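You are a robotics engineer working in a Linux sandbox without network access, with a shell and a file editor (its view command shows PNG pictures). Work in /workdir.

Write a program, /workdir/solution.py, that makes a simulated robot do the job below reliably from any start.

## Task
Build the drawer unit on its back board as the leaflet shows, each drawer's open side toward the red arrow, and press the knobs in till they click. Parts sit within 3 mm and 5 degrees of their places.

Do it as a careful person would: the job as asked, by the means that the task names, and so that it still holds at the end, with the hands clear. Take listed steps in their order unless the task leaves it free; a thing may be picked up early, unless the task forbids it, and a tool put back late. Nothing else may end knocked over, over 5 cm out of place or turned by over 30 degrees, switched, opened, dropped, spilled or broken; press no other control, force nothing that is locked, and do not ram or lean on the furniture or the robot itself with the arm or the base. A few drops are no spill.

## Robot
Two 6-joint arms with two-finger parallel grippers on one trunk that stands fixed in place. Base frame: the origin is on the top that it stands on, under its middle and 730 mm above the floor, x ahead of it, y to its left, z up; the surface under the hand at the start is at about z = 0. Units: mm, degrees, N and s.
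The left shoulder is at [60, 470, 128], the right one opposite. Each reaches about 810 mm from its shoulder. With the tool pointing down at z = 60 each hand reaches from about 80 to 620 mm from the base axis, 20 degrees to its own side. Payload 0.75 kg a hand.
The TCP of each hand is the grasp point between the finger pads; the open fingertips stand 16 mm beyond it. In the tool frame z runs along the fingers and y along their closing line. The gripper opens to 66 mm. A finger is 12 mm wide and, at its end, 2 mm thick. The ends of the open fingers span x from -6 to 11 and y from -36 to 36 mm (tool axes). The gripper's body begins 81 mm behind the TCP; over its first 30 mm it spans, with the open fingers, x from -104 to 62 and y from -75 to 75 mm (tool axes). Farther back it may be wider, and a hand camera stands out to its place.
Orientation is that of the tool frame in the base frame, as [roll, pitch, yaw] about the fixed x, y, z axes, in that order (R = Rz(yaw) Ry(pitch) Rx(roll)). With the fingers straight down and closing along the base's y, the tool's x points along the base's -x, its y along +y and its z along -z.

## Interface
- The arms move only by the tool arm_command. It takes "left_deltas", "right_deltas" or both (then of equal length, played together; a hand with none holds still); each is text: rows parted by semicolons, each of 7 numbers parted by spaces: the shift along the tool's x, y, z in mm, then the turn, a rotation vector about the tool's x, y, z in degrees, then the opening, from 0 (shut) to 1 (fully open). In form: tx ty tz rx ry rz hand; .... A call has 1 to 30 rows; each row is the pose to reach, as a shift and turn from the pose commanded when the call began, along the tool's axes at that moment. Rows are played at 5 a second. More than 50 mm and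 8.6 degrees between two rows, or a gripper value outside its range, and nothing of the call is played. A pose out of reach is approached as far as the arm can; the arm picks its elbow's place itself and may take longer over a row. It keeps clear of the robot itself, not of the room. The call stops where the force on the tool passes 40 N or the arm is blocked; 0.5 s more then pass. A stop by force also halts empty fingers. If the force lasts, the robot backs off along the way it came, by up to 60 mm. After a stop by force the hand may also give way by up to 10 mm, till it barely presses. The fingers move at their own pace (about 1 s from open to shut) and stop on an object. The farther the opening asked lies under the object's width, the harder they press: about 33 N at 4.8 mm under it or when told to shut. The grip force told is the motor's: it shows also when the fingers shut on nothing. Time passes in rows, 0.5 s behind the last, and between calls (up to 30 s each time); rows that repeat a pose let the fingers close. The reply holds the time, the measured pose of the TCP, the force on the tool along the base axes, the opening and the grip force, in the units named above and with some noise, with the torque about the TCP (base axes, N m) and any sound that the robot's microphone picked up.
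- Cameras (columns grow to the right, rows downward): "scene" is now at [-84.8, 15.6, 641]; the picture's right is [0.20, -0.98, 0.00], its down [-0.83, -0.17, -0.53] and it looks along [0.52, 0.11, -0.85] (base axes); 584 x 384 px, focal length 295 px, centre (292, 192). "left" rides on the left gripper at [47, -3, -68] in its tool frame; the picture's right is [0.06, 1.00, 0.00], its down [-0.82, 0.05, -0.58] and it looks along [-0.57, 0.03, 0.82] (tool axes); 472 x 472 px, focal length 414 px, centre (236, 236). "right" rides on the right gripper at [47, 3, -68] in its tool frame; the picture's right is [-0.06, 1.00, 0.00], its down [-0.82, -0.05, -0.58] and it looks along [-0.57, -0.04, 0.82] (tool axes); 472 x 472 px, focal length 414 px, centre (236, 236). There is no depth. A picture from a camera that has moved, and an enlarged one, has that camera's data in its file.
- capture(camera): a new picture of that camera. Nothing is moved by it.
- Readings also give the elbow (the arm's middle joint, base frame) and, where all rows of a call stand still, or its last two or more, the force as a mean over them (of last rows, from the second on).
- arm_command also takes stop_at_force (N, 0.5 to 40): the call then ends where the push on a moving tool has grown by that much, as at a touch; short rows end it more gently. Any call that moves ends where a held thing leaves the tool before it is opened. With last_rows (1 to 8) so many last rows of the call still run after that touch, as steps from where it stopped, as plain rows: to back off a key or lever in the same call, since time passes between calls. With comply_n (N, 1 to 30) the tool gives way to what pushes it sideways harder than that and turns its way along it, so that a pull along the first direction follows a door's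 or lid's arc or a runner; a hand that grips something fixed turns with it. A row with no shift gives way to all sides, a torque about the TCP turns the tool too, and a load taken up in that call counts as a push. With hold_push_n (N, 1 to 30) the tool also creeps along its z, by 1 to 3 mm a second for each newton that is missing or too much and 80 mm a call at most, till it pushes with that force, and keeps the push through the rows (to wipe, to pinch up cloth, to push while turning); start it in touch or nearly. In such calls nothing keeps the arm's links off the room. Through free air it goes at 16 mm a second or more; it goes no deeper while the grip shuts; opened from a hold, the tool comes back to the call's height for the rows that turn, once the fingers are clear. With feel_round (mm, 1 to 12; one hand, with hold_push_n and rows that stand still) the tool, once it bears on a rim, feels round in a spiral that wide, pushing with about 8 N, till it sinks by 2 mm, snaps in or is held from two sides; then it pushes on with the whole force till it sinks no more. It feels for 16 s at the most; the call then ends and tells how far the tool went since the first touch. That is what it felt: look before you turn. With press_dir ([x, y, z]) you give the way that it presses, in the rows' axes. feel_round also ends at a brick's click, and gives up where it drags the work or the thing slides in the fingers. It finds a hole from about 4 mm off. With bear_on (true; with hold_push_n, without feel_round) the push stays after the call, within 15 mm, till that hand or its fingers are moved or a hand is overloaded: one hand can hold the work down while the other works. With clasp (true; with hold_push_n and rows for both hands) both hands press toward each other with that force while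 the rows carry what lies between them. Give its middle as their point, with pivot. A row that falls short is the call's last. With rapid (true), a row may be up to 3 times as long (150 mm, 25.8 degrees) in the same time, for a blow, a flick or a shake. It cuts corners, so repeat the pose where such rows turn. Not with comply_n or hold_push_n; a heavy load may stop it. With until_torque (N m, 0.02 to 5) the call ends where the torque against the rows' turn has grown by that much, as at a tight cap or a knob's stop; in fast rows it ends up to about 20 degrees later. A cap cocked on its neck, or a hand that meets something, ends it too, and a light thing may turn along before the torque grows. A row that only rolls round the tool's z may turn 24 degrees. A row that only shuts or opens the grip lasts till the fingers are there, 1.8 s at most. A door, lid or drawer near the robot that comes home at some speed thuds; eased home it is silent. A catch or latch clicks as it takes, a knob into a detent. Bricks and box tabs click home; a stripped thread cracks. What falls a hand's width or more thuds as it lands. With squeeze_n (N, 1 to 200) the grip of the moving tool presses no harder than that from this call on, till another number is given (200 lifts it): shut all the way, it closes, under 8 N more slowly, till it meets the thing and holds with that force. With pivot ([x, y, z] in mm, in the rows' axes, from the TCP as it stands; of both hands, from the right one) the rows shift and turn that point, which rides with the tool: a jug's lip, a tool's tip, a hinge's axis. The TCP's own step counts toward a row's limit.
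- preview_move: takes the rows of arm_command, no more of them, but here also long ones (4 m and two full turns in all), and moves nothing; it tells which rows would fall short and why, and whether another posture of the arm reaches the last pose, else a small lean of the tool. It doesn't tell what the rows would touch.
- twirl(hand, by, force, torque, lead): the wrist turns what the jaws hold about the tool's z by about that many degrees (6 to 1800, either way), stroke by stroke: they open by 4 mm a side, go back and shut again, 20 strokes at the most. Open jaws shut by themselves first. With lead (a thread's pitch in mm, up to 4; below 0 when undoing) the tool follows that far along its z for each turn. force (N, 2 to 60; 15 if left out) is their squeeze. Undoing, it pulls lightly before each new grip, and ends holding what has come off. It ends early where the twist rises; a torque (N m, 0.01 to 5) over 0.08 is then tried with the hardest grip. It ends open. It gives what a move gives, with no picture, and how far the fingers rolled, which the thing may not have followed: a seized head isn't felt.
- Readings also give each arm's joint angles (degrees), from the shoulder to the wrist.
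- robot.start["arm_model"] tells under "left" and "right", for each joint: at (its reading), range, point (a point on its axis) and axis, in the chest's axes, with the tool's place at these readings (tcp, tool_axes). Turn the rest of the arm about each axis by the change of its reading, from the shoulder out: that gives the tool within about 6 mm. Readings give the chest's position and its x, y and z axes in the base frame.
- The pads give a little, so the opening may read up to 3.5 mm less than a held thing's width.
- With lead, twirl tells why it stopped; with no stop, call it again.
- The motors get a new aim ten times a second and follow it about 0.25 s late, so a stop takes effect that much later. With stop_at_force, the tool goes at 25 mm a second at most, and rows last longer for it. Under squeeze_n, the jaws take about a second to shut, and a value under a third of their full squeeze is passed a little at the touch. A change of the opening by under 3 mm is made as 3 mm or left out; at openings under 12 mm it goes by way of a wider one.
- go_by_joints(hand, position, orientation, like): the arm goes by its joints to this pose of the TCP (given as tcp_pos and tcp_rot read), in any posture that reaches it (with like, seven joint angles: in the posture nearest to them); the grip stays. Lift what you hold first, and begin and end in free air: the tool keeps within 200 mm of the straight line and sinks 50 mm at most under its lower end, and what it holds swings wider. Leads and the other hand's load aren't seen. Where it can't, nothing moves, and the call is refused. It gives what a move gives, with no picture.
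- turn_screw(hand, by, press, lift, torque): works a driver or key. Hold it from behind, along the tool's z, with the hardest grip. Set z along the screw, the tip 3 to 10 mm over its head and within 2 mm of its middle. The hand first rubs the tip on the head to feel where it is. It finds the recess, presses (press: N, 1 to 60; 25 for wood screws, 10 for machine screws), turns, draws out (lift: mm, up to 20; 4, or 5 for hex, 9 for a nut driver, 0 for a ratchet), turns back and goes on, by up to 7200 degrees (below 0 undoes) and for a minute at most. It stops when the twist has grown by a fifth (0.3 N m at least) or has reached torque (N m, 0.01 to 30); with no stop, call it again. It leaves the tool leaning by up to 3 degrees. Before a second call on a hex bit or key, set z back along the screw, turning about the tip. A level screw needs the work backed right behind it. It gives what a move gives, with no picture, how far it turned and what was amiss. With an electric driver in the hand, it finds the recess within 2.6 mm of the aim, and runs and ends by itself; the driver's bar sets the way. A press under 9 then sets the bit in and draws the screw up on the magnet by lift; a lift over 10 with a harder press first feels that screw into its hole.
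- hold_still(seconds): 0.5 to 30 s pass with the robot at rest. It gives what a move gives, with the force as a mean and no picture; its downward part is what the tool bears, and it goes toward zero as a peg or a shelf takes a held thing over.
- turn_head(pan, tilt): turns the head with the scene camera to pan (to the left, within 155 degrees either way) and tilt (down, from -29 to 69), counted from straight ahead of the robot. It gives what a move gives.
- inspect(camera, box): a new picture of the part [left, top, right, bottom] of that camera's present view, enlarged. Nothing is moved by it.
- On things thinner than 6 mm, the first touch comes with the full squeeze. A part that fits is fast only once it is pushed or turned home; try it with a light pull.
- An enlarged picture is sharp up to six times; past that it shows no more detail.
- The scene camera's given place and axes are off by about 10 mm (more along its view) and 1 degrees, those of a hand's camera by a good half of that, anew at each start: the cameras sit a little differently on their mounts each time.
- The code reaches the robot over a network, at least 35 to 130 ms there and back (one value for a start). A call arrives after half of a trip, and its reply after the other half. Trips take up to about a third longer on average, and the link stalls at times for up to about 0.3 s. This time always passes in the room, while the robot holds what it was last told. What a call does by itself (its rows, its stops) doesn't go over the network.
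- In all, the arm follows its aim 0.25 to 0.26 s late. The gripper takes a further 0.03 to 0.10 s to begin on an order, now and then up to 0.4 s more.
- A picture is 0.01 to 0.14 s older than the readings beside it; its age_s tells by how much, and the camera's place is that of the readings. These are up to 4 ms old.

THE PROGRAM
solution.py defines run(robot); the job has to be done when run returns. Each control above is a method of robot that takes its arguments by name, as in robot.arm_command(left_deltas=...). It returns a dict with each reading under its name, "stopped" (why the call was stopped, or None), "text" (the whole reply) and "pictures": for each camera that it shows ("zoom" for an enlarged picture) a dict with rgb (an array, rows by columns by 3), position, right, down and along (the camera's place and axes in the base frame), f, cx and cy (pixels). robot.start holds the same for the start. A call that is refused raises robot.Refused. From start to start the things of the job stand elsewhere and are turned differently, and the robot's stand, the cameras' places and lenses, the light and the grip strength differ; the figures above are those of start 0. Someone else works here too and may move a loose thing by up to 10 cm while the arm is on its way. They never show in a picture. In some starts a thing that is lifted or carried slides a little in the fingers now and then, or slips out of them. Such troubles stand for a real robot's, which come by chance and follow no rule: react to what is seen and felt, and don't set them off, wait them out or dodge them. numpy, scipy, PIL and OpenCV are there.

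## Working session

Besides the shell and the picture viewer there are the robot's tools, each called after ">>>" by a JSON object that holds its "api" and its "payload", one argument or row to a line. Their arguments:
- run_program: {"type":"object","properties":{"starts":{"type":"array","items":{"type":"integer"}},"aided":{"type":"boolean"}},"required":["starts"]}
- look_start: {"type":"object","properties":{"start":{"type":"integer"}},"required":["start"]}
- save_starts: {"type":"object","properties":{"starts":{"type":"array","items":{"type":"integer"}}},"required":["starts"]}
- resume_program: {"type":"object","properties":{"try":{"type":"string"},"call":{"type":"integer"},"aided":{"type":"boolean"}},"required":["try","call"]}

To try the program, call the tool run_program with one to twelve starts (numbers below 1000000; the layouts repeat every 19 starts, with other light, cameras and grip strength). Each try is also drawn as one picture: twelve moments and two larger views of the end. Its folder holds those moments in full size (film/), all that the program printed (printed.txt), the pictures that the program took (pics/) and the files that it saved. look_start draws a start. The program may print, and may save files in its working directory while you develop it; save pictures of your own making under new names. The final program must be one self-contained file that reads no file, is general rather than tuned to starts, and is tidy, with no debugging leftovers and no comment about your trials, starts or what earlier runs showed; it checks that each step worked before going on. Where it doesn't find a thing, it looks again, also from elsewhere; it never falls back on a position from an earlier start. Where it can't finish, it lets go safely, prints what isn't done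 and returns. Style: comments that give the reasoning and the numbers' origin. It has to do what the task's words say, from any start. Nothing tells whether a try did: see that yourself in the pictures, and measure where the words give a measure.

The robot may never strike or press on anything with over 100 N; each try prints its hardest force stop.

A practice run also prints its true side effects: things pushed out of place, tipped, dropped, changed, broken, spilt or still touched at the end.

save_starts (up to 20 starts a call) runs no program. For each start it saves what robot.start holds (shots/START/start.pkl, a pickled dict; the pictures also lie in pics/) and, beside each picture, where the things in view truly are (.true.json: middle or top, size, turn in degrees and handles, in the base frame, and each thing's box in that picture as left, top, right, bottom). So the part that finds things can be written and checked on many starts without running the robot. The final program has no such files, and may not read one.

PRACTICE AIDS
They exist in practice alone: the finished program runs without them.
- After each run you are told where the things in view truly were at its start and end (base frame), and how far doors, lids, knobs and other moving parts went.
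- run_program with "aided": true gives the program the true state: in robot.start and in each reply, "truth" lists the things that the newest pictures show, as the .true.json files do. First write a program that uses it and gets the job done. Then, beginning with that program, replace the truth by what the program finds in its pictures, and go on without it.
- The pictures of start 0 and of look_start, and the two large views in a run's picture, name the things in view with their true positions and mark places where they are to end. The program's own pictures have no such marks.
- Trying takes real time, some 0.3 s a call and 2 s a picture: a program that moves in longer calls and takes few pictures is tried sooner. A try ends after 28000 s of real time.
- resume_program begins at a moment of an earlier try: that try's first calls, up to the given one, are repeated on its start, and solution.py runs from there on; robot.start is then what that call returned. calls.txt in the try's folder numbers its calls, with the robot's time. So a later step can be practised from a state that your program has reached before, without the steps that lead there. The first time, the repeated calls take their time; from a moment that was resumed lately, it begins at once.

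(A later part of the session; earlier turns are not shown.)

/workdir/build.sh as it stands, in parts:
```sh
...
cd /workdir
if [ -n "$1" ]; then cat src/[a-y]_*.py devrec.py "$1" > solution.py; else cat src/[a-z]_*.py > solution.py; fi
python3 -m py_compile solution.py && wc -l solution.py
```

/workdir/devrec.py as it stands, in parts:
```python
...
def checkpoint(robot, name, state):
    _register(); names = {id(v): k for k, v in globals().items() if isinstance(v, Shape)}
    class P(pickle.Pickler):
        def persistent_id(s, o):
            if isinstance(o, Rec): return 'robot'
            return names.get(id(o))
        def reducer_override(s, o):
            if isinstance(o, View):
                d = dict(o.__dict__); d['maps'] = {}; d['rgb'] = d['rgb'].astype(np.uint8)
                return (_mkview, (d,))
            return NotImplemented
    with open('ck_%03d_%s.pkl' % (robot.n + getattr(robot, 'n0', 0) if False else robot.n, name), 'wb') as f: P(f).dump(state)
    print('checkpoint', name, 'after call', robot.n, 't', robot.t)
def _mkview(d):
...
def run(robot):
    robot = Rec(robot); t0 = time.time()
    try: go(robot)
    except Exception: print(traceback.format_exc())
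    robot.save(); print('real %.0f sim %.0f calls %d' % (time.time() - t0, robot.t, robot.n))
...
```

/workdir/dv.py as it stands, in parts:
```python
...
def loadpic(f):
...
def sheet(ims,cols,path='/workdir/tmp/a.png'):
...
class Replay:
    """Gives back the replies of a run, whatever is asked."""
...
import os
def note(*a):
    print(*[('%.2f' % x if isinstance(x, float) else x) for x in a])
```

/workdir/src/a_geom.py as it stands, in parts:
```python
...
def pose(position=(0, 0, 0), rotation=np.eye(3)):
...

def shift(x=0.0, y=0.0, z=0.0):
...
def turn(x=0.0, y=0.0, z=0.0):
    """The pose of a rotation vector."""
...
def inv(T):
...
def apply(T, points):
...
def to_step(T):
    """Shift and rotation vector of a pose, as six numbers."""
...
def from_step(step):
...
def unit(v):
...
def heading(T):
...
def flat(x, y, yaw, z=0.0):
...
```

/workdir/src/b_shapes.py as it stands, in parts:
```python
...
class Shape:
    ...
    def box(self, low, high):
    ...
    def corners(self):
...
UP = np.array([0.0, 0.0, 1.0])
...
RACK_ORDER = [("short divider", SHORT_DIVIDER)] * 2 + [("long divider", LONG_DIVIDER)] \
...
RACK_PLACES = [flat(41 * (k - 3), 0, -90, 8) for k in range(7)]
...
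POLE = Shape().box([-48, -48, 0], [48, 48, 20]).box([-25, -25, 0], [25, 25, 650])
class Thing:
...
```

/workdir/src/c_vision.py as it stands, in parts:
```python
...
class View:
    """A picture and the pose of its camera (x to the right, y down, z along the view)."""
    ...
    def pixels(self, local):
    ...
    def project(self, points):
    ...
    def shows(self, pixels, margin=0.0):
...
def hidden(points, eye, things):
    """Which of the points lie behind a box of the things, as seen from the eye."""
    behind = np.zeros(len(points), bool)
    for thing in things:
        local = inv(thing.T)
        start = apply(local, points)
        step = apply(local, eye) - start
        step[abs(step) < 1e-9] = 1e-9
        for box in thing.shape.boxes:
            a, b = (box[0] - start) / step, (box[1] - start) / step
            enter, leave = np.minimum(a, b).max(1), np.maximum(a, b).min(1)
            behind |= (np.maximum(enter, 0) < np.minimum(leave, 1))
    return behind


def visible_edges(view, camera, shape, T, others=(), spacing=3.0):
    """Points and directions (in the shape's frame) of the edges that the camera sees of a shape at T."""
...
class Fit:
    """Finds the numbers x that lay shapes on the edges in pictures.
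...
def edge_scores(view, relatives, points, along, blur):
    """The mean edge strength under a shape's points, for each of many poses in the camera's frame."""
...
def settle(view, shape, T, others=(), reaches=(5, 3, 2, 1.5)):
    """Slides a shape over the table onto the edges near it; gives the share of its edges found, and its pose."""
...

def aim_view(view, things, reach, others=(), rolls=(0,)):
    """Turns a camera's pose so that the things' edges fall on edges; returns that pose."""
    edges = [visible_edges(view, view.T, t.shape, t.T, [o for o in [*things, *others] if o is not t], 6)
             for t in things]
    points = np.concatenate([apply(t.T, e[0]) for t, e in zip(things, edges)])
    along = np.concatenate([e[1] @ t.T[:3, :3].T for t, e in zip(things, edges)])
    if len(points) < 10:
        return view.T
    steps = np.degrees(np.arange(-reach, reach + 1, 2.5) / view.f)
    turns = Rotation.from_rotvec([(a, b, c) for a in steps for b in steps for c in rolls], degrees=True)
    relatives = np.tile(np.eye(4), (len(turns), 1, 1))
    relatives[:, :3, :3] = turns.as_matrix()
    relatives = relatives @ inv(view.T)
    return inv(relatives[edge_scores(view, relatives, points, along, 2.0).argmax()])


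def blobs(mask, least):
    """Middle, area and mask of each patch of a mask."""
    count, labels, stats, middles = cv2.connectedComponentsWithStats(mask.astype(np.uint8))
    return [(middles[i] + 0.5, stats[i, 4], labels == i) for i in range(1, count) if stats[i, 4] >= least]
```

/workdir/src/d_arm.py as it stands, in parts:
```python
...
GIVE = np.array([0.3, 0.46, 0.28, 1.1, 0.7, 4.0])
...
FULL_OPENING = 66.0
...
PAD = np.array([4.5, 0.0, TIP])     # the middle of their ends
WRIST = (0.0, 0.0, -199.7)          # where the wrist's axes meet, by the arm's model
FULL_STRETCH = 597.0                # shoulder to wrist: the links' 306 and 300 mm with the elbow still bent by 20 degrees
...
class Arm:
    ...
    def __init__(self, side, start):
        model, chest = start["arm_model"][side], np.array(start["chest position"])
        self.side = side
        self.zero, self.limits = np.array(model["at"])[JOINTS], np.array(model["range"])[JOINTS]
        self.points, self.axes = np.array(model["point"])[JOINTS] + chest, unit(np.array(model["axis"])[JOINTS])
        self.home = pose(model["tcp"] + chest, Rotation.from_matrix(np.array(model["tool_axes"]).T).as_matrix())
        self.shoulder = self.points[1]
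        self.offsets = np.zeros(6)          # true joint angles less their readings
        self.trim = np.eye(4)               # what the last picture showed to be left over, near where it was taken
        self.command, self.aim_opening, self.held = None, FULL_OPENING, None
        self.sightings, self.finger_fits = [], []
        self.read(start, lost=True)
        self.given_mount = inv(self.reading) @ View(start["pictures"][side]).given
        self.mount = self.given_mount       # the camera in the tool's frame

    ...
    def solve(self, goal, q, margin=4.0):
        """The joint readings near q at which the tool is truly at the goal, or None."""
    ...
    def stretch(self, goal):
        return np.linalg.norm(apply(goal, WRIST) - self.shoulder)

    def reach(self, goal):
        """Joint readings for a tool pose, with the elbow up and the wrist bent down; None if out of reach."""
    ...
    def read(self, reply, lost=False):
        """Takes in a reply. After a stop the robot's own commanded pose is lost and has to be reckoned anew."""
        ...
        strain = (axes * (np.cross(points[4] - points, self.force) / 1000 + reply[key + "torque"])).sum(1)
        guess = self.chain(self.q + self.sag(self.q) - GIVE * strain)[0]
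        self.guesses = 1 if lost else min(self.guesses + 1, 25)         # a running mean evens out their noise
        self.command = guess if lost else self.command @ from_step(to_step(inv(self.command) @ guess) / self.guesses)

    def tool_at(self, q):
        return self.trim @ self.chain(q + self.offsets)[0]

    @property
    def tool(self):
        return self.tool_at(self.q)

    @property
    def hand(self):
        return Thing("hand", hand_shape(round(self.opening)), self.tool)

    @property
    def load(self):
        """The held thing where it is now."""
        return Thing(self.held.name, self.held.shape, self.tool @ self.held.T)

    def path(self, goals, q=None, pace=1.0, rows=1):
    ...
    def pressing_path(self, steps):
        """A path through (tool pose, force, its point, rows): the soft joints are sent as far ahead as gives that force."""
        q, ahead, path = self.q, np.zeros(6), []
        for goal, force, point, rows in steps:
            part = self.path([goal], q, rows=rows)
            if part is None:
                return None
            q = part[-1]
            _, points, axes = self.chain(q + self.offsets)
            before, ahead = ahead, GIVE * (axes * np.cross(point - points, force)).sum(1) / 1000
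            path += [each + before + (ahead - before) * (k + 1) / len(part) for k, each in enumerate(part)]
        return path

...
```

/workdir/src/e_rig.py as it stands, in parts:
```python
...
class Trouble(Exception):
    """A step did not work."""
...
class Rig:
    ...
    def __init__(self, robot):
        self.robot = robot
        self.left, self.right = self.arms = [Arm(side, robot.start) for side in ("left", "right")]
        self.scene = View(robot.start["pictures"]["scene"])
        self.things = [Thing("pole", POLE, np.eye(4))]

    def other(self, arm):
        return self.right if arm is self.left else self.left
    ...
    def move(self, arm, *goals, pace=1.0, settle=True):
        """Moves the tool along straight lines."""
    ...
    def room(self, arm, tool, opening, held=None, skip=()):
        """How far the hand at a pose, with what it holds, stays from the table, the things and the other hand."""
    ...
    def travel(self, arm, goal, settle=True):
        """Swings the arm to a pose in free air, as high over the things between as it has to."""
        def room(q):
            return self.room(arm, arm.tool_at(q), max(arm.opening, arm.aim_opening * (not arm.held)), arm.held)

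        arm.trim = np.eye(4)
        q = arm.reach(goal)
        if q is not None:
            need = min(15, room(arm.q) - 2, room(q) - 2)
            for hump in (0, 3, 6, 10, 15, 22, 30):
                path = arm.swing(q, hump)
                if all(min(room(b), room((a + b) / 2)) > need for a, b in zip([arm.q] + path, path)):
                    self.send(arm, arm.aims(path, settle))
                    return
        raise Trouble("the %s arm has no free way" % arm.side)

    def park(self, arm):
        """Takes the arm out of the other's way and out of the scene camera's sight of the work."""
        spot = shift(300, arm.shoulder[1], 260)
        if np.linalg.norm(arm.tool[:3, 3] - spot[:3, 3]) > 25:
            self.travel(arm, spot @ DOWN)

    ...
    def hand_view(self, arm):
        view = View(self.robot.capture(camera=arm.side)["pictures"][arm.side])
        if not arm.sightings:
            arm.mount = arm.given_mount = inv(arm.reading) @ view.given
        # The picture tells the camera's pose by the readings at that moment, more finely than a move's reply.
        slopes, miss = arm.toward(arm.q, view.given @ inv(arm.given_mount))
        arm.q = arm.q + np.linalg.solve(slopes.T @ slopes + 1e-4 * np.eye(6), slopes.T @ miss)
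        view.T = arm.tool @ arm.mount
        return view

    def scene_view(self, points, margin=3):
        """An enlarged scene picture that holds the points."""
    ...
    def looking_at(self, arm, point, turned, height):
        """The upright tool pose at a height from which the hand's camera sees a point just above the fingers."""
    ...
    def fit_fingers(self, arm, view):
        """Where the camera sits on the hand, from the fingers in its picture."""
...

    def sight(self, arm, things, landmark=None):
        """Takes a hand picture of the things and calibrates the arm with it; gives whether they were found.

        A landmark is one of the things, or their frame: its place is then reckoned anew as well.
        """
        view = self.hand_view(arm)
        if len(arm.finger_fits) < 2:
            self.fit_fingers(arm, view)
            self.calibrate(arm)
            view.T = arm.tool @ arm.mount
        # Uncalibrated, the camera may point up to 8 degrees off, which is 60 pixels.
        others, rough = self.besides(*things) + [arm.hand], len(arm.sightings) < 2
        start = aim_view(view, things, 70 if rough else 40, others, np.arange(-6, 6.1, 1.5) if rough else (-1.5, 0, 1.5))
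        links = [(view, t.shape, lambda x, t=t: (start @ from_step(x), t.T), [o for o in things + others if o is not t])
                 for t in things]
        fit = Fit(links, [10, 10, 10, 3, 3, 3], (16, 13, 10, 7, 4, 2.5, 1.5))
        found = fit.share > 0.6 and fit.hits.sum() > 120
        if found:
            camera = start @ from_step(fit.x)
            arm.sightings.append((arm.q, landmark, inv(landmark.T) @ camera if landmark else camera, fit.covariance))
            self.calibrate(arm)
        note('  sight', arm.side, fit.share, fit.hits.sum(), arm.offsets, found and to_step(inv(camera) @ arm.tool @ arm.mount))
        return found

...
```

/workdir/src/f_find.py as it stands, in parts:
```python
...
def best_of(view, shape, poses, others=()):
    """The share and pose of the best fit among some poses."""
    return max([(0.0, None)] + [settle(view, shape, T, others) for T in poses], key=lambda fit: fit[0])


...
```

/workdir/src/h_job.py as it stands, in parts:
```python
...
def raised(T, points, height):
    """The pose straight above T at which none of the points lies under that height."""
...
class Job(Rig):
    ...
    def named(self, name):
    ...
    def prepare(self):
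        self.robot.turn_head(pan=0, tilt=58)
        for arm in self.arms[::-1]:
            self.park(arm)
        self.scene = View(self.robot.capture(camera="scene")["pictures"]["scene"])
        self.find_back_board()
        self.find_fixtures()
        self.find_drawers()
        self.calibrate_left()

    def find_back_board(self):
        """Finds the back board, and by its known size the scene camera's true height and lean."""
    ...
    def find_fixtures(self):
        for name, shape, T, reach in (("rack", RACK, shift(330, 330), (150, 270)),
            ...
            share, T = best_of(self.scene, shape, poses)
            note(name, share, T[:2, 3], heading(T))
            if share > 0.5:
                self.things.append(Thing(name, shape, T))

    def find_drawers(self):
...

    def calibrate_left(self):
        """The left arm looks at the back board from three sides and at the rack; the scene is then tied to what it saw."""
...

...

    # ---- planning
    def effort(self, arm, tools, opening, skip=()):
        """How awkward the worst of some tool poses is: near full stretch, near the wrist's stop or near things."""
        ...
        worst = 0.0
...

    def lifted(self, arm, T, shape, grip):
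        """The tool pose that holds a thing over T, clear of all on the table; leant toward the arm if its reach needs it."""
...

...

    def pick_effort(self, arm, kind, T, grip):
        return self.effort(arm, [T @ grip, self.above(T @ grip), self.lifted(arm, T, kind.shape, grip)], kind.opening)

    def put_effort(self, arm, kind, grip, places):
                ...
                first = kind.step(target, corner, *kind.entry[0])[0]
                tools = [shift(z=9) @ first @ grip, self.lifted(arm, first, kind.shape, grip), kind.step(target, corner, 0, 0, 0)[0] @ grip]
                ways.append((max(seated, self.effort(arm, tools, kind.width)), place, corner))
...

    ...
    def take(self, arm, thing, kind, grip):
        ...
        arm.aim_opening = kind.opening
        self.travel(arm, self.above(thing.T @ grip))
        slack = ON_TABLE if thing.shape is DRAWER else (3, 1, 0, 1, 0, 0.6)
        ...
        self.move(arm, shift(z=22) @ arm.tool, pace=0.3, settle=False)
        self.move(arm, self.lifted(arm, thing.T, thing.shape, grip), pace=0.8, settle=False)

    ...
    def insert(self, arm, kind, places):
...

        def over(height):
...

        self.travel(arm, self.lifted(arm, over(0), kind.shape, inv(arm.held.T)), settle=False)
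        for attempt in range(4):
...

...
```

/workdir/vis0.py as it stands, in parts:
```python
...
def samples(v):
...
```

>>> {"api": "run_program", "payload": {
  "starts": [0,2,12,15]
}}

```text
start 0: the program ran to its end; ended at 10 s after 6 calls; force stops 0; side effects: none; picture: runs/014_start0/film.png
truly, at the start (base frame, mm): grooved back board middle [241.0, 149.0, 9.0], turned -15.0 degrees; short divider middle [207.0, 385.0, 46.0], turned -90.0 degrees; short divider middle [248.0, 385.0, 46.0], turned -90.0 degrees; long divider middle [289.0, 385.0, 46.0], turned -90.0 degrees; cross board middle [330.0, 385.0, 50.0], turned -90.0 degrees; cross board middle [371.0, 385.0, 50.0], turned -90.0 degrees; side board middle [412.0, 385.0, 50.0], turned -90.0 degrees; side board middle [453.0, 385.0, 50.0], turned -90.0 degrees; pale drawer middle [155.0, -26.0, 44.0], turned -102.0 degrees; dark drawer middle [170.0, -136.0, 44.0], turned -119.0 degrees; pale drawer middle [301.0, -169.0, 44.0], turned -86.0 degrees; dark drawer middle [274.0, -24.0, 44.0], turned -114.0 degrees; pale drawer middle [434.0, 46.0, 44.0], turned -83.0 degrees; dark drawer middle [425.0, -52.0, 44.0], turned -55.0 degrees; brass knob middle [210.0, -215.0, 23.0], turned 90.0 degrees; brass knob middle [220.0, -264.0, 9.0], turned 30.0 degrees
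truly, at the end (base frame, mm): grooved back board middle [241.0, 149.0, 9.0], turned -15.0 degrees; short divider middle [207.0, 385.0, 46.0], turned -90.0 degrees; short divider middle [248.0, 385.0, 46.0], turned -90.0 degrees; long divider middle [289.0, 385.0, 46.0], turned -90.0 degrees; cross board middle [330.0, 385.0, 50.0], turned -90.0 degrees; cross board middle [371.0, 385.0, 50.0], turned -90.0 degrees; side board middle [412.0, 385.0, 50.0], turned -90.0 degrees; side board middle [453.0, 385.0, 50.0], turned -90.0 degrees; pale drawer middle [155.0, -26.0, 44.0], turned -102.0 degrees; dark drawer middle [170.0, -136.0, 44.0], turned -119.0 degrees; pale drawer middle [301.0, -169.0, 44.0], turned -86.0 degrees; dark drawer middle [274.0, -24.0, 44.0], turned -114.0 degrees; pale drawer middle [434.0, 46.0, 44.0], turned -83.0 degrees; dark drawer middle [425.0, -52.0, 44.0], turned -55.0 degrees; brass knob middle [210.0, -215.0, 23.0], turned 90.0 degrees; brass knob middle [220.0, -264.0, 9.0], turned 30.0 degrees
back board 0.97 [226.3  122.25] -15.79 [  7.99   1.17 -13.32   0.1   -0.51   0.42]
rack 0.92 [319.86 369.89] -0.29
leaflet 0.79 [498.71 174.68] 0.73
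tray 0.98 [ 315.72 -390.16] -0.27
strip 0.67 [ 321.83 -230.42] -0.31
Traceback (most recent call last):
  File "solution.py", line 1407, in run
    try: go(robot)
         ~~^^^^^^^
  File "solution.py", line 1413, in go
    job=Job(robot); job.prepare(); checkpoint(robot,'ready',job)
                    ~~~~~~~~~~~^^
  File "solution.py", line 1098, in prepare
    self.find_drawers()
    ~~~~~~~~~~~~~~~~~^^
  File "solution.py", line 1130, in find_drawers
    drawers = find_drawers(view, (300, -50), (300, 330), list(self.things))
  File "solution.py", line 943, in find_drawers
    drawer.shade = shade(view, drawer, rest)
                   ~~~~~^^^^^^^^^^^^^^^^^^^^
  File "solution.py", line 952, in shade
    side = drawer.T @ turn(z=yaw)
           ~~~~~~~~~^~~~~~~~~~~~~
ValueError: matmul: Input operand 0 does not have enough dimensions (has 0, gufunc core with signature (n?,k),(k,m?)->(n?,m?) requires 1)

real 17 sim 8 calls 6

start 2: the program ran to its end; ended at 11 s after 6 calls; force stops 0; side effects: none; picture: runs/014_start2/film.png
truly, at the start (base frame, mm): grooved back board middle [252.0, 99.0, 9.0], turned -87.0 degrees; short divider middle [207.0, 335.0, 46.0], turned -90.0 degrees; short divider middle [248.0, 335.0, 46.0], turned -90.0 degrees; long divider middle [289.0, 335.0, 46.0], turned -90.0 degrees; cross board middle [330.0, 335.0, 50.0], turned -90.0 degrees; cross board middle [371.0, 335.0, 50.0], turned -90.0 degrees; side board middle [412.0, 335.0, 50.0], turned -90.0 degrees; side board middle [453.0, 335.0, 50.0], turned -90.0 degrees; pale drawer middle [121.0, -76.0, 44.0], turned 32.0 degrees; dark drawer middle [212.0, -161.0, 44.0], turned -76.0 degrees; pale drawer middle [335.0, -203.0, 44.0], turned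 -83.0 degrees; dark drawer middle [318.0, -110.0, 44.0], turned -90.0 degrees; pale drawer middle [420.0, 6.0, 44.0], turned -89.0 degrees; dark drawer middle [420.0, -93.0, 44.0], turned -115.0 degrees; brass knob middle [210.0, -265.0, 23.0], turned 90.0 degrees; brass knob middle [207.0, -336.0, 9.0], turned -4.0 degrees
truly, at the end (base frame, mm): grooved back board middle [252.0, 99.0, 9.0], turned -87.0 degrees; short divider middle [207.0, 335.0, 46.0], turned -90.0 degrees; short divider middle [248.0, 335.0, 46.0], turned -90.0 degrees; long divider middle [289.0, 335.0, 46.0], turned -90.0 degrees; cross board middle [330.0, 335.0, 50.0], turned -90.0 degrees; cross board middle [371.0, 335.0, 50.0], turned -90.0 degrees; side board middle [412.0, 335.0, 50.0], turned -90.0 degrees; side board middle [453.0, 335.0, 50.0], turned -90.0 degrees; pale drawer middle [121.0, -76.0, 44.0], turned 32.0 degrees; dark drawer middle [212.0, -161.0, 44.0], turned -76.0 degrees; pale drawer middle [335.0, -203.0, 44.0], turned -83.0 degrees; dark drawer middle [318.0, -110.0, 44.0], turned -90.0 degrees; pale drawer middle [420.0, 6.0, 44.0], turned -89.0 degrees; dark drawer middle [420.0, -93.0, 44.0], turned -115.0 degrees; brass knob middle [210.0, -265.0, 23.0], turned 90.0 degrees; brass knob middle [207.0, -336.0, 9.0], turned -4.0 degrees
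back board 0.95 [228.87  97.59] -87.86 [-2.06  6.41  5.5   0.46  0.09 -0.03]
rack 0.92 [320.69 333.84] -0.38
leaflet 0.96 [475.47  -5.35] -3.97
tray 1.00 [ 315.19 -426.92] -0.41
strip 0.77 [ 322.02 -267.01] -0.51
Traceback (most recent call last):
  File "solution.py", line 1407, in run
    try: go(robot)
         ~~^^^^^^^
  File "solution.py", line 1413, in go
    job=Job(robot); job.prepare(); checkpoint(robot,'ready',job)
                    ~~~~~~~~~~~^^
  File "solution.py", line 1098, in prepare
    self.find_drawers()
    ~~~~~~~~~~~~~~~~~^^
  File "solution.py", line 1130, in find_drawers
    drawers = find_drawers(view, (300, -50), (300, 330), list(self.things))
  File "solution.py", line 943, in find_drawers
    drawer.shade = shade(view, drawer, rest)
                   ~~~~~^^^^^^^^^^^^^^^^^^^^
  File "solution.py", line 952, in shade
    side = drawer.T @ turn(z=yaw)
           ~~~~~~~~~^~~~~~~~~~~~~
ValueError: matmul: Input operand 0 does not have enough dimensions (has 0, gufunc core with signature (n?,k),(k,m?)->(n?,m?) requires 1)

real 16 sim 9 calls 6

start 12: the program ran to its end; ended at 8 s after 6 calls; force stops 0; side effects: none; picture: runs/014_start12/film.png
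truly, at the start (base frame, mm): grooved back board middle [270.0, 236.0, 9.0], turned 149.0 degrees; short divider middle [207.0, 485.0, 46.0], turned -90.0 degrees; short divider middle [248.0, 485.0, 46.0], turned -90.0 degrees; long divider middle [289.0, 485.0, 46.0], turned -90.0 degrees; cross board middle [330.0, 485.0, 50.0], turned -90.0 degrees; cross board middle [371.0, 485.0, 50.0], turned -90.0 degrees; side board middle [412.0, 485.0, 50.0], turned -90.0 degrees; side board middle [453.0, 485.0, 50.0], turned -90.0 degrees; pale drawer middle [30.0, 166.0, 44.0], turned -55.0 degrees; dark drawer middle [151.0, -21.0, 44.0], turned -79.0 degrees; pale drawer middle [304.0, -44.0, 44.0], turned -82.0 degrees; dark drawer middle [274.0, 39.0, 44.0], turned -85.0 degrees; pale drawer middle [389.0, 32.0, 44.0], turned -93.0 degrees; dark drawer middle [399.0, -59.0, 44.0], turned -93.0 degrees; brass knob middle [210.0, -115.0, 23.0], turned 90.0 degrees; brass knob middle [198.0, -206.0, 9.0], turned 109.0 degrees
truly, at the end (base frame, mm): grooved back board middle [270.0, 236.0, 9.0], turned 149.0 degrees; short divider middle [207.0, 485.0, 46.0], turned -90.0 degrees; short divider middle [248.0, 485.0, 46.0], turned -90.0 degrees; long divider middle [289.0, 485.0, 46.0], turned -90.0 degrees; cross board middle [330.0, 485.0, 50.0], turned -90.0 degrees; cross board middle [371.0, 485.0, 50.0], turned -90.0 degrees; side board middle [412.0, 485.0, 50.0], turned -90.0 degrees; side board middle [453.0, 485.0, 50.0], turned -90.0 degrees; pale drawer middle [30.0, 166.0, 44.0], turned -55.0 degrees; dark drawer middle [151.0, -21.0, 44.0], turned -79.0 degrees; pale drawer middle [304.0, -44.0, 44.0], turned -82.0 degrees; dark drawer middle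 [274.0, 39.0, 44.0], turned -85.0 degrees; pale drawer middle [389.0, 32.0, 44.0], turned -93.0 degrees; dark drawer middle [399.0, -59.0, 44.0], turned -93.0 degrees; brass knob middle [210.0, -115.0, 23.0], turned 90.0 degrees; brass knob middle [198.0, -206.0, 9.0], turned 109.0 degrees
back board 0.93 [293.05 237.3 ] 148.61 [ 10.57 -15.35  -7.78  -1.1   -0.56  -0.04]
rack 0.90 [348.53 475.  ] -0.23
leaflet 0.98 [518.41 174.57] -1.03
tray 0.96 [ 344.78 -284.99] -0.31
strip 0.95 [ 350.54 -125.57] -0.37
Traceback (most recent call last):
  File "solution.py", line 1407, in run
    try: go(robot)
         ~~^^^^^^^
  File "solution.py", line 1413, in go
    job=Job(robot); job.prepare(); checkpoint(robot,'ready',job)
                    ~~~~~~~~~~~^^
  File "solution.py", line 1098, in prepare
    self.find_drawers()
    ~~~~~~~~~~~~~~~~~^^
  File "solution.py", line 1130, in find_drawers
    drawers = find_drawers(view, (300, -50), (300, 330), list(self.things))
  File "solution.py", line 943, in find_drawers
    drawer.shade = shade(view, drawer, rest)
                   ~~~~~^^^^^^^^^^^^^^^^^^^^
  File "solution.py", line 952, in shade
    side = drawer.T @ turn(z=yaw)
           ~~~~~~~~~^~~~~~~~~~~~~
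ValueError: matmul: Input operand 0 does not have enough dimensions (has 0, gufunc core with signature (n?,k),(k,m?)->(n?,m?) requires 1)

real 15 sim 6 calls 6

start 15: the program ran to its end; ended at 76 s after 33 calls; force stops 0; side effects: none; picture: runs/014_start15/film.png
truly, at the start (base frame, mm): grooved back board middle [274.0, 12.0, 9.0], turned -94.0 degrees; short divider middle [207.0, 285.0, 46.0], turned -90.0 degrees; short divider middle [248.0, 285.0, 46.0], turned -90.0 degrees; long divider middle [289.0, 285.0, 46.0], turned -90.0 degrees; cross board middle [330.0, 285.0, 50.0], turned -90.0 degrees; cross board middle [371.0, 285.0, 50.0], turned -90.0 degrees; side board middle [412.0, 285.0, 50.0], turned -90.0 degrees; side board middle [453.0, 285.0, 50.0], turned -90.0 degrees; pale drawer middle [107.0, -63.0, 44.0], turned -67.0 degrees; dark drawer middle [171.0, -234.0, 44.0], turned -76.0 degrees; pale drawer middle [344.0, -241.0, 44.0], turned -76.0 degrees; dark drawer middle [290.0, -156.0, 44.0], turned -96.0 degrees; pale drawer middle [431.0, -128.0, 44.0], turned -58.0 degrees; dark drawer middle [432.0, -240.0, 44.0], turned 162.0 degrees; brass knob middle [210.0, -315.0, 23.0], turned 90.0 degrees; brass knob middle [222.0, -363.0, 9.0], turned 61.0 degrees
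truly, at the end (base frame, mm): grooved back board middle [274.0, 15.0, 9.0], turned -93.0 degrees; short divider middle [207.0, 285.0, 46.0], turned -90.0 degrees; cross board middle [330.0, 285.0, 50.0], turned -90.0 degrees; cross board middle [371.0, 285.0, 50.0], turned -90.0 degrees; side board middle [412.0, 285.0, 50.0], turned -90.0 degrees; side board middle [257.0, -83.0, 52.0], turned -3.0 degrees; pale drawer middle [107.0, -63.0, 44.0], turned -67.0 degrees; dark drawer middle [171.0, -234.0, 44.0], turned -76.0 degrees; pale drawer middle [344.0, -241.0, 44.0], turned -76.0 degrees; dark drawer middle [290.0, -156.0, 44.0], turned -96.0 degrees; pale drawer middle [431.0, -128.0, 44.0], turned -58.0 degrees; dark drawer middle [432.0, -240.0, 44.0], turned 162.0 degrees; brass knob middle [210.0, -315.0, 23.0], turned 90.0 degrees; brass knob middle [222.0, -363.0, 9.0], turned 61.0 degrees; brass knob middle [291.0, -374.0, 9.0], turned 111.0 degrees; brass knob middle [382.0, -392.0, 9.0], turned -76.0 degrees
, 160, 0.41), (array([ 443., -144.]), -59, 0.85), (array([ 354., -255.]), -76, 1.09), (array([121., -74.]), -68, 0.9), (array([ 182., -246.]), -77, 0.37), (array([ 303., -170.]), -97, 0.43)]
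  fingers 0.99 [ 8.31 -0.42 -0.9   0.04  0.29  0.42]
  sight left 0.33 247 [0. 0. 0. 0. 0. 0.] False
  fingers 1.00 [ 8.31  0.2  -0.31  0.06  0.3   0.41]
  sight left 0.44 390 [0. 0. 0. 0. 0. 0.] False
  sight left 0.83 276 [ 0.01  0.17 -0.08 -4.88 -1.91  0.33] [-17.48 -17.46 -12.12   0.36   2.54  -4.25]
  sight left 0.85 672 [-0.    0.15 -0.03 -4.79 -1.95 -2.29] [ 5.63 -3.88 -2.27 -0.03 -1.36  2.05]
  sight left 0.90 805 [ 0.    0.26 -0.26 -4.89 -1.73 -2.18] [ 0.21 -0.92 -0.34 -0.06  0.06 -0.18]
  sight left 0.94 1220 [ 0.    0.16 -0.09 -4.94 -1.79 -2.21] [ 0.48  0.51  0.32  0.03 -0.44 -0.21]
anchor [ 2.32 11.86  0.    0.    0.    2.56] rack [339.77 297.64]
checkpoint ready after call 18 t 39.7
take side board 38.36 [   7.21    0.    -73.98   15.69   -0.   -179.32] t 39.70
  measure side board [172] [173] [ 3.38  0.28  0.04 -0.14 -0.55  0.4   0.01 -0.04 -0.07 -0.03]
  at grip [ 0.61  0.66  1.27 -0.11 -0.15  0.07]
  width 11.20
insert side board 21.11 [71  6  0]
  measure unit [  0 889 123  27] [ 12 944 155  57] [ 0.02  0.01  0.01 -0.19  0.84  0.12 -0.04 -0.   -0.02 -2.38  0.31 -0.09 -0.09 -0.13 -0.28]
  off [ -7.35  -6.87  27.29 -12.16   4.18   0.67]
  played [ 2.18  1.78 -1.25  0.19 -0.01  0.13] [  8.1 -21.7  19.1]
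  measure unit [ 33 796 103   9] [  38 1074  149   15] [-2.79  0.34  0.39 -0.98 -1.03 -1.26  0.04 -0.12  0.05 -0.15 -0.21  0.19  0.5  -0.77 -0.01]
  off [-0.49  0.21 -0.28  0.68  0.84 -0.18]
Traceback (most recent call last):
  File "solution.py", line 1407, in run
    try: go(robot)
         ~~^^^^^^^
  File "solution.py", line 1415, in go
    job.add_board(name,places); checkpoint(robot,'b%d'%k,job)
    ~~~~~~~~~~~~~^^^^^^^^^^^^^
  File "solution.py", line 1321, in add_board
    self.insert(arm, kind, places)
    ~~~~~~~~~~~^^^^^^^^^^^^^^^^^^^
  File "solution.py", line 1284, in insert
    self.let_go(arm, kind.width + 8)
    ~~~~~~~~~~~^^^^^^^^^^^^^^^^^^^^^
  File "solution.py", line 1245, in let_go
    self.move(arm, shift(z=25) @ arm.tool, self.above(shift(z=26) @ arm.tool), pace=0.6)
    ~~~~~~~~~^^^^^^^^^^^^^^^^^^^^^^^^^^^^^^^^^^^^^^^^^^^^^^^^^^^^^^^^^^^^^^^^^^^^^^^^^^^
  File "solution.py", line 748, in move
    raise Trouble("the %s hand can't reach a pose" % arm.side)
<run_path>.Trouble: the left hand can't reach a pose

real 101 sim 76 calls 33
```

```bash
cd /workdir && cat > t.py <<'E'
from dv import *
f=sorted(glob.glob('runs/014_start15/pics/*left.png'))[1:4]; print(f)
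sheet([loadpic(x)['rgb'] for x in f],3)
E
python3 t.py; head -8 runs/014_start15/printed.txt | cut -c1-200; cat runs/014_start15/calls.txt | cut -c1-100 | head -20
```

```text
['runs/014_start15/pics/010_left.png', 'runs/014_start15/pics/012_left.png', 'runs/014_start15/pics/015_left.png']
back board 0.95 [276.16  -0.44] -94.55 [  8.66 -12.43 -11.16  -0.93  -0.55   0.07]
rack 0.96 [349.17 270.69] -0.78
leaflet 0.97 [510.16 -12.09] -1.00
tray 0.80 [ 348.07 -489.98] -0.85
strip 0.79 [ 345.38 -330.03] -0.98
drawers [(array([ 443., -256.]), 160, 0.41), (array([ 443., -144.]), -59, 0.85), (array([ 354., -255.]), -76, 1.09), (array([121., -74.]), -68, 0.9), (array([ 182., -246.]), -77, 0.37), (array([ 303.,
  fingers 0.99 [ 8.31 -0.42 -0.9   0.04  0.29  0.42]
  sight left 0.33 247 [0. 0. 0. 0. 0. 0.] False
1 1.2 s turn_head
2 4.3 s arm_command
3 8.4 s arm_command
4 8.4 s capture
5 9.3 s inspect
6 10.4 s inspect
7 15.8 s arm_command
8 15.8 s capture
9 20.0 s arm_command
10 20.1 s capture
11 26.2 s arm_command
12 26.3 s capture
13 31.5 s arm_command
14 31.6 s capture
15 35.6 s arm_command
16 35.7 s capture
17 39.7 s arm_command
18 39.8 s capture
19 47.5 s arm_command
20 47.6 s capture
```

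View /workdir/tmp/a.png

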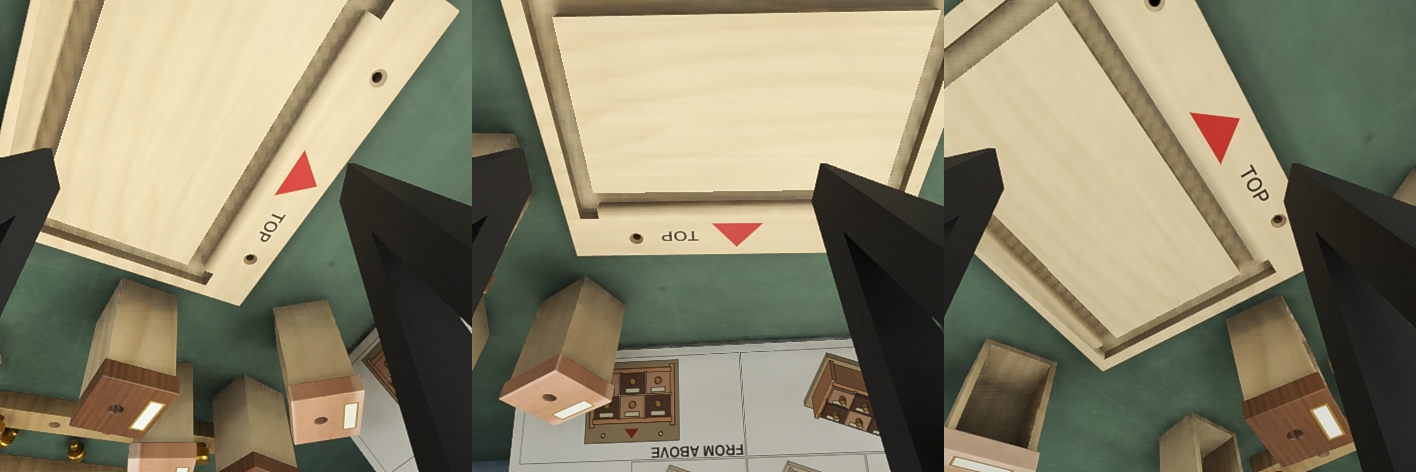

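```bash
cd /workdir && python3 - <<'E'
s=open('src/c_vision.py').read()
a=s.index("        for box in thing.shape.boxes:\n            a, b = (box[0] - start)"); b=s.index("    return behind")
s=s[:a]+'''        boxes = np.reshape(thing.shape.boxes, (-1, 2, 1, 3))
        a, b = (boxes[:, 0] - start) / step, (boxes[:, 1] - start) / step
        behind |= (np.maximum(np.minimum(a, b).max(2), 0) < np.minimum(np.maximum(a, b).min(2), 1)).any(0)
'''+s[b:]
a=s.index("def aim_view("); b=s.index("def blobs(")
s=s[:a]+'''def aim_view(view, things, others, reach):
    """The camera poses, up to `reach` pixels off the view's own, from which the things' edges best fall on edges."""
    edges = [visible_edges(view, view.T, t.shape, t.T, [o for o in things + others if o is not t], 8) for t in things]
    points = np.concatenate([apply(t.T, e[0]) for t, e in zip(things, edges)])
    along = np.concatenate([e[1] @ t.T[:3, :3].T for t, e in zip(things, edges)])
    if len(points) < 20:
        return []
    step, sparse = reach / 22, slice(None, None, 1 + len(points) // 200)
    # Turning the camera stands in for shifting it sideways, too; the roll and the distance are off in proportion.
    trials = np.mgrid[-22:23, -22:23, -3:4, -1:2].reshape(4, -1).T
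    relatives = np.tile(np.eye(4), (len(trials), 1, 1))
    relatives[:, :3, :3] = Rotation.from_rotvec(trials[:, :3] * [1, 1, 3.5] * step / view.f).as_matrix()
    relatives[:, 2, 3] = trials[:, 3] * 3 * step
    relatives = relatives @ inv(view.T)
    scores, found = edge_scores(view, relatives, points[sparse], along[sparse], max(2.0, round(0.7 * step))), []
    for _ in range(3):
        found.append(inv(relatives[scores.argmax()]))
        scores[abs(trials - trials[scores.argmax()])[:, :2].max(1) < 3] = 0
    return found


'''+s[b:]
open('src/c_vision.py','w').write(s)

s=open('src/d_arm.py').read()
s=s.replace('''        self.trim = np.eye(4)               # what the last picture showed to be left over, near where it was taken
''','''        self.base = np.eye(4)               # the robot in the frame of the things, which is the scene camera's reckoning
        self.trim = np.eye(4)               # the same, as the last picture showed it for the place where it was taken
''')
s=s.replace("        self.shoulder = self.points[1]\n","")
s=s.replace("        return np.linalg.norm(apply(goal, WRIST) - self.shoulder)","        return np.linalg.norm(apply(goal, WRIST) - self.shoulder)")
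s=s.replace('''    @property
    def hand(self):''','''    @property
    def shoulder(self):
        return apply(self.base, self.points[1])

    @property
    def hand(self):''')
s=s.replace('''            before, ahead = ahead, GIVE * (axes * np.cross(point - points, force)).sum(1) / 1000''','''            before, ahead = ahead, GIVE * (axes * np.cross(apply(inv(self.base), point) - points, force)).sum(1) / 1000''')
s=s.replace("        self.sightings, self.finger_fits = [], []\n","        self.sightings, self.finger_fits, self.looked = [], [], False\n")
open('src/d_arm.py','w').write(s)

s=open('src/e_rig.py').read()
s=s.replace("        arm.trim = np.eye(4)\n        q = arm.reach(goal)","        arm.trim = arm.base\n        q = arm.reach(goal)")
s=s.replace('''        if not arm.sightings:
            arm.mount = arm.given_mount = inv(arm.reading) @ view.given
''','''        if not arm.looked:          # the pictures of the start were taken on the move
            arm.mount = arm.given_mount = inv(arm.reading) @ view.given
            arm.looked = True
''')
s=s.replace("spot = shift(300, arm.shoulder[1], 260)","spot = shift(*arm.shoulder + [240, 0, 132])")
s=s.replace("spot[:3, 3]) > 25:","spot[:3, 3]) > 50:")
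a=s.index("    def sight(self")
s=s[:a]+'''    def sight(self, arm):
        """Takes a hand picture of the things and calibrates with it; gives whether they were found."""
        view = self.hand_view(arm)
        if len(arm.finger_fits) < 2:
            self.fit_fingers(arm, view)
            self.calibrate()
            view.T = arm.tool @ arm.mount
        things = [t for t in self.things if t.name not in ("pole", "leaflet")
                  and view.shows(view.project(apply(t.T, t.shape.samples[::9, :3]))).mean() > 0.1]
        # Uncalibrated, the camera may point 6 degrees off and stand 30 mm off, which makes 130 pixels.
        for start in aim_view(view, things, [arm.hand], 130 if len(arm.sightings) < 2 else 60) if things else ():
            camera = lru_cache(maxsize=1)(lambda *x: start @ from_step(x))
            links = [(view, t.shape, lambda x, t=t: (camera(*x), t.T), [o for o in things if o is not t] + [arm.hand])
                     for t in things]
            fit = Fit(links, [15, 15, 15, 4, 4, 4], (20, 16, 13, 10, 7, 4, 2.5, 1.5))
            note('  sight', arm.side, fit.share, fit.hits.sum(), to_step(inv(camera(*fit.x)) @ view.T))
            if fit.share > 0.65 and fit.hits.sum() > 200:
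                arm.sightings.append((arm.q, camera(*fit.x), fit.covariance))
                self.calibrate()
                return True
        return False

    def calibrate(self):
        """The robot's place, the joints' offsets and the cameras' mounts that explain all sightings best."""
        slack = np.diag([0.5, 0.5, 0.5, 0.1, 0.1, 0.1]) ** 2        # what play in the joints leaves unexplained
        # By the interface: 10 mm and a degree for the scene camera, 2 to 6 degrees at a hand, half the first for a mount.
        spread = np.r_[12, 12, 1, [2, 0.8, 1, 2, 1.5, 3, 6, 6, 10, 0.6, 0.6, 0.6] * 2]

        def whitened(seen, reckoned, covariance):
            return np.linalg.solve(np.linalg.cholesky(covariance), to_step(inv(seen) @ reckoned))

        def misses(x):
            self.calibration, parts = x, [x / spread]
            for arm, own in zip(self.arms, x[3:].reshape(2, 12)):
                arm.base = arm.trim = flat(*x[:3])
                arm.offsets, arm.mount = own[:6], arm.given_mount @ from_step(own[6:])
                parts += [whitened(mount, arm.mount, covariance + slack / 9) for mount, covariance in arm.finger_fits]
                parts += [whitened(camera, arm.tool_at(q) @ arm.mount, covariance + slack) for q, camera, covariance in arm.sightings]
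            return np.concatenate(parts)

        x = least_squares(misses, self.calibration, max_nfev=6).x
        r = misses(least_squares(misses, x, loss="cauchy", f_scale=3, max_nfev=8).x)
        note('  calibration', self.calibration[:3], self.left.offsets, self.right.offsets, abs(r[27:]).max(initial=0))
        self.things[0].T = self.left.base
'''
s=s.replace('''        self.things = [Thing("pole", POLE, np.eye(4))]
''','''        self.things = [Thing("pole", POLE, np.eye(4))]
        self.calibration = np.zeros(27)
''')
open('src/e_rig.py','w').write(s)

s=open('src/f_find.py').read()
s=s.replace('''    return max([(0.0, None)] + [settle(view, shape, T, others) for T in poses], key=lambda fit: fit[0])''','''    return max([settle(view, shape, T, others) for T in poses], key=lambda fit: fit[0], default=(0.0, None))''')
open('src/f_find.py','w').write(s)

s=open('src/h_job.py').read()
a=s.index("    def calibrate_left("); b=s.index("    # ---- planning")
s=s[:a]+'''    def learn(self, arm, points):
        """Calibrates an arm: it looks at the first point from three sides, and once at each further one."""
        self.park(self.other(arm))
        for point, wanted in zip(points, range(3, 9)):
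            for turned in (0, 60, -60, 30, -30, 90, -90):
                tool = self.looking_at(arm, point, turned, 200)
                if len(arm.sightings) < wanted and self.effort(arm, [tool], FULL_OPENING) < 20 \\
                        and self.room(arm, tool, FULL_OPENING) > 25:
                    self.travel(arm, tool)
                    self.sight(arm)
        if len(arm.sightings) < 2:
            raise Trouble("the %s hand's camera doesn't find the things" % arm.side)

'''+s[b:]
s=s.replace('''        self.calibrate_left()
''','''        self.learn(self.right, [np.mean([each.T[:3, 3] for each in self.named("drawer") + self.named("strip") * 3], axis=0) + [0, 0, 30],
                                self.named("strip")[0].T[:3, 3] + [0, -60, 0]])
        self.learn(self.left, [apply(self.unit.T, [0, 12, 0]), self.named("cross board")[0].T[:3, 3] + [40, 0, 50]])
''')
s=s.replace('''            note(name, share, T[:2, 3], heading(T))
            if share > 0.5:
                self.things.append(Thing(name, shape, T))
''','''            if share > 0.5 and name != "leaflet":
                share, T = settle(self.scene_view(apply(T, shape.corners()), margin=6), shape, T)
            note(name, share, T[:2, 3], heading(T))
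            if share > 0.5 and name == "rack":
                self.things += [Thing(*board, T @ place) for board, place in zip(RACK_ORDER, RACK_PLACES)]
            elif share > 0.5:
                self.things.append(Thing(name, shape, T))
''')
a=s.index("    def lifted("); b=s.index("    def pick_effort(")
s=s[:a]+'''    def lifted(self, arm, T, points, grip):
        """The tool pose that holds a thing over T, clear of all on the table; leant toward the arm if its reach needs it."""
        top = max(apply(thing.T, thing.shape.corners())[:, 2].max() for thing in self.things
                  if thing.name not in ("pole", "leaflet"))
        axis = unit(np.cross(UP, arm.shoulder - T[:3, 3]))
        for tilt in range(0, 26, 5):
            tool = raised(pose(T[:3, 3], (turn(*axis * tilt) @ T)[:3, :3]), points, top + 14) @ grip
            if arm.stretch(tool) < FULL_STRETCH - 20:
                break
        return tool

    def above(self, arm, tool):
        """The pose over a grip at which the empty hand is clear of all."""
        return self.lifted(arm, tool @ shift(*PAD), [[0, 0, 12]], shift(*-PAD))

'''+s[b:]
s=s.replace("self.above(T @ grip), self.lifted(arm, T, kind.shape, grip)]","self.above(arm, T @ grip), self.lifted(arm, T, kind.shape.corners(), grip)]")
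s=s.replace("self.lifted(arm, first, kind.shape, grip)","self.lifted(arm, first, kind.shape.corners(), grip)")
s=s.replace("self.lifted(arm, thing.T, thing.shape, grip)","self.lifted(arm, thing.T, thing.shape.corners(), grip)")
s=s.replace("self.lifted(arm, over(0), kind.shape, inv","self.lifted(arm, over(0), kind.shape.corners(), inv")
s=s.replace("self.travel(arm, self.above(thing.T @ grip))","self.travel(arm, self.above(arm, thing.T @ grip))")
s=s.replace("self.move(arm, shift(z=25) @ arm.tool, self.above(shift(z=26) @ arm.tool), pace=0.6)","self.move(arm, self.above(arm, arm.tool), pace=0.5, settle=False)")
open('src/h_job.py','w').write(s)

s=open('devrec.py').read()
a=s.index("def note(")
s=s[:a]+'''def note(*a):
    with open('notes.txt', 'a') as f: print(*[('%.2f' % x if isinstance(x, float) else x) for x in a], file=f)
'''
s=s.replace("    print('checkpoint', name, 'after call', robot.n, 't', robot.t)","    note('checkpoint', name, 'after call', robot.n, 't', robot.t)")
s=s.replace("    except Exception: print(traceback.format_exc())","    except Exception as e: note(traceback.format_exc()); print(repr(e))")
open('devrec.py','w').write(s)
E
cat > t.py <<'E'
from dv import *
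# offline: the scene steps and the sights on the pictures of run 014
r=Replay('runs/014_start15'); r.t=0; j=Job(r); F='runs/014_start15/pics/'
j.scene=View(loadpic(sorted(glob.glob(F+'*scene.png'))[-1])); Z=sorted(glob.glob(F+'*zoom.png'))
n=[0]
def sv(points,margin=3):
    n[0]+=1; return View(loadpic(Z[0] if n[0]==1 else sorted(glob.glob(F+'*scene.png'))[-1] if n[0]<5 else Z[1]),j.scene.T)
j.scene_view=sv
j.find_back_board(); j.find_fixtures(); j.find_drawers()
caps=[k for k,c in enumerate(r.log) if c[1]=='capture' and c[2]['camera']=='left']
for k,f in zip(caps,sorted(glob.glob(F+'*left.png'))[1:7]):
    for a in j.arms: a.read(r.log[k-1][3])
    r.capture=lambda camera:{'pictures':{'left':loadpic(f)}}
    t=time.time(); print(j.sight(j.left),time.time()-t)
E
python3 t.py | cut -c1-170
```

```text
back board 0.95 [276.16  -0.44] -94.55 [  8.66 -12.43 -11.16  -0.93  -0.55   0.07]
rack 0.96 [349.17 270.7 ] -0.78
leaflet 0.97 [510.16 -12.09] -1.00
tray 0.79 [ 348.11 -490.  ] -0.86
strip 0.80 [ 345.37 -330.03] -0.98
drawers [(array([ 443., -256.]), 160, 0.41), (array([ 443., -144.]), -59, 0.85), (array([ 354., -255.]), -76, 1.09), (array([121., -74.]), -68, 0.9), (array([ 182., -246.
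  fingers 0.99 [ 8.31 -0.42 -0.9   0.04  0.29  0.42]
  calibration [0. 0. 0.] [0. 0. 0. 0. 0. 0.] [0. 0. 0. 0. 0. 0.] 0.07
  sight left 0.22 348 [  1.01  -0.53 -17.53   5.68  -1.82  -8.63]
  sight left 0.25 208 [-0.83 -3.99 24.18  4.28 -3.03 -8.53]
  sight left 0.37 558 [-13.59  -3.88 -12.05   5.14   0.81  -6.74]
False 1.1536760330200195
  fingers 1.00 [ 8.3  -0.33 -0.88  0.11  0.28  0.36]
  calibration [0. 0. 0.] [0. 0. 0. 0. 0. 0.] [0. 0. 0. 0. 0. 0.] 0.49
  sight left 0.39 382 [  4.    -2.66 -13.48   6.03   4.73  -4.66]
  sight left 0.79 673 [ 17.68  -7.33 -11.24   5.13   2.92  -3.64]
  calibration [  6.02 -15.55  -0.7 ] [ 0.91  0.21 -0.32 -4.67 -1.88 -3.1 ] [0. 0. 0. 0. 0. 0.] 0.48
True 0.8360381126403809
  sight left 0.90 1227 [ 1.01 -2.89 -1.32 -0.51  0.13 -0.03]
  calibration [  5.66 -19.13  -0.71] [ 0.99 -0.42  0.76 -4.97 -2.2  -2.95] [0. 0. 0. 0. 0. 0.] 1.27
True 0.6120080947875977
  sight left 0.88 1198 [-0.75 -1.19 -0.3  -0.    0.16 -0.  ]
  calibration [  6.19 -17.93  -0.75] [ 1.04 -0.24  0.44 -4.94 -2.09 -2.9 ] [0. 0. 0. 0. 0. 0.] 1.68
True 0.5680570602416992
  sight left 0.87 1223 [-0.22 -0.82 -0.1  -0.04  0.07 -0.05]
  calibration [  6.54 -17.34  -0.8 ] [ 1.12 -0.13  0.25 -4.95 -1.98 -2.8 ] [0. 0. 0. 0. 0. 0.] 2.24
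True 0.6608080863952637
  sight left 0.93 1188 [-0.78 -2.87 -1.4   0.1  -0.42 -0.28]
  calibration [  8.44 -14.81  -0.99] [ 1.42  0.04 -0.02 -5.   -1.87 -2.31] [0. 0. 0. 0. 0. 0.] 3.05
True 0.6538021564483643
```

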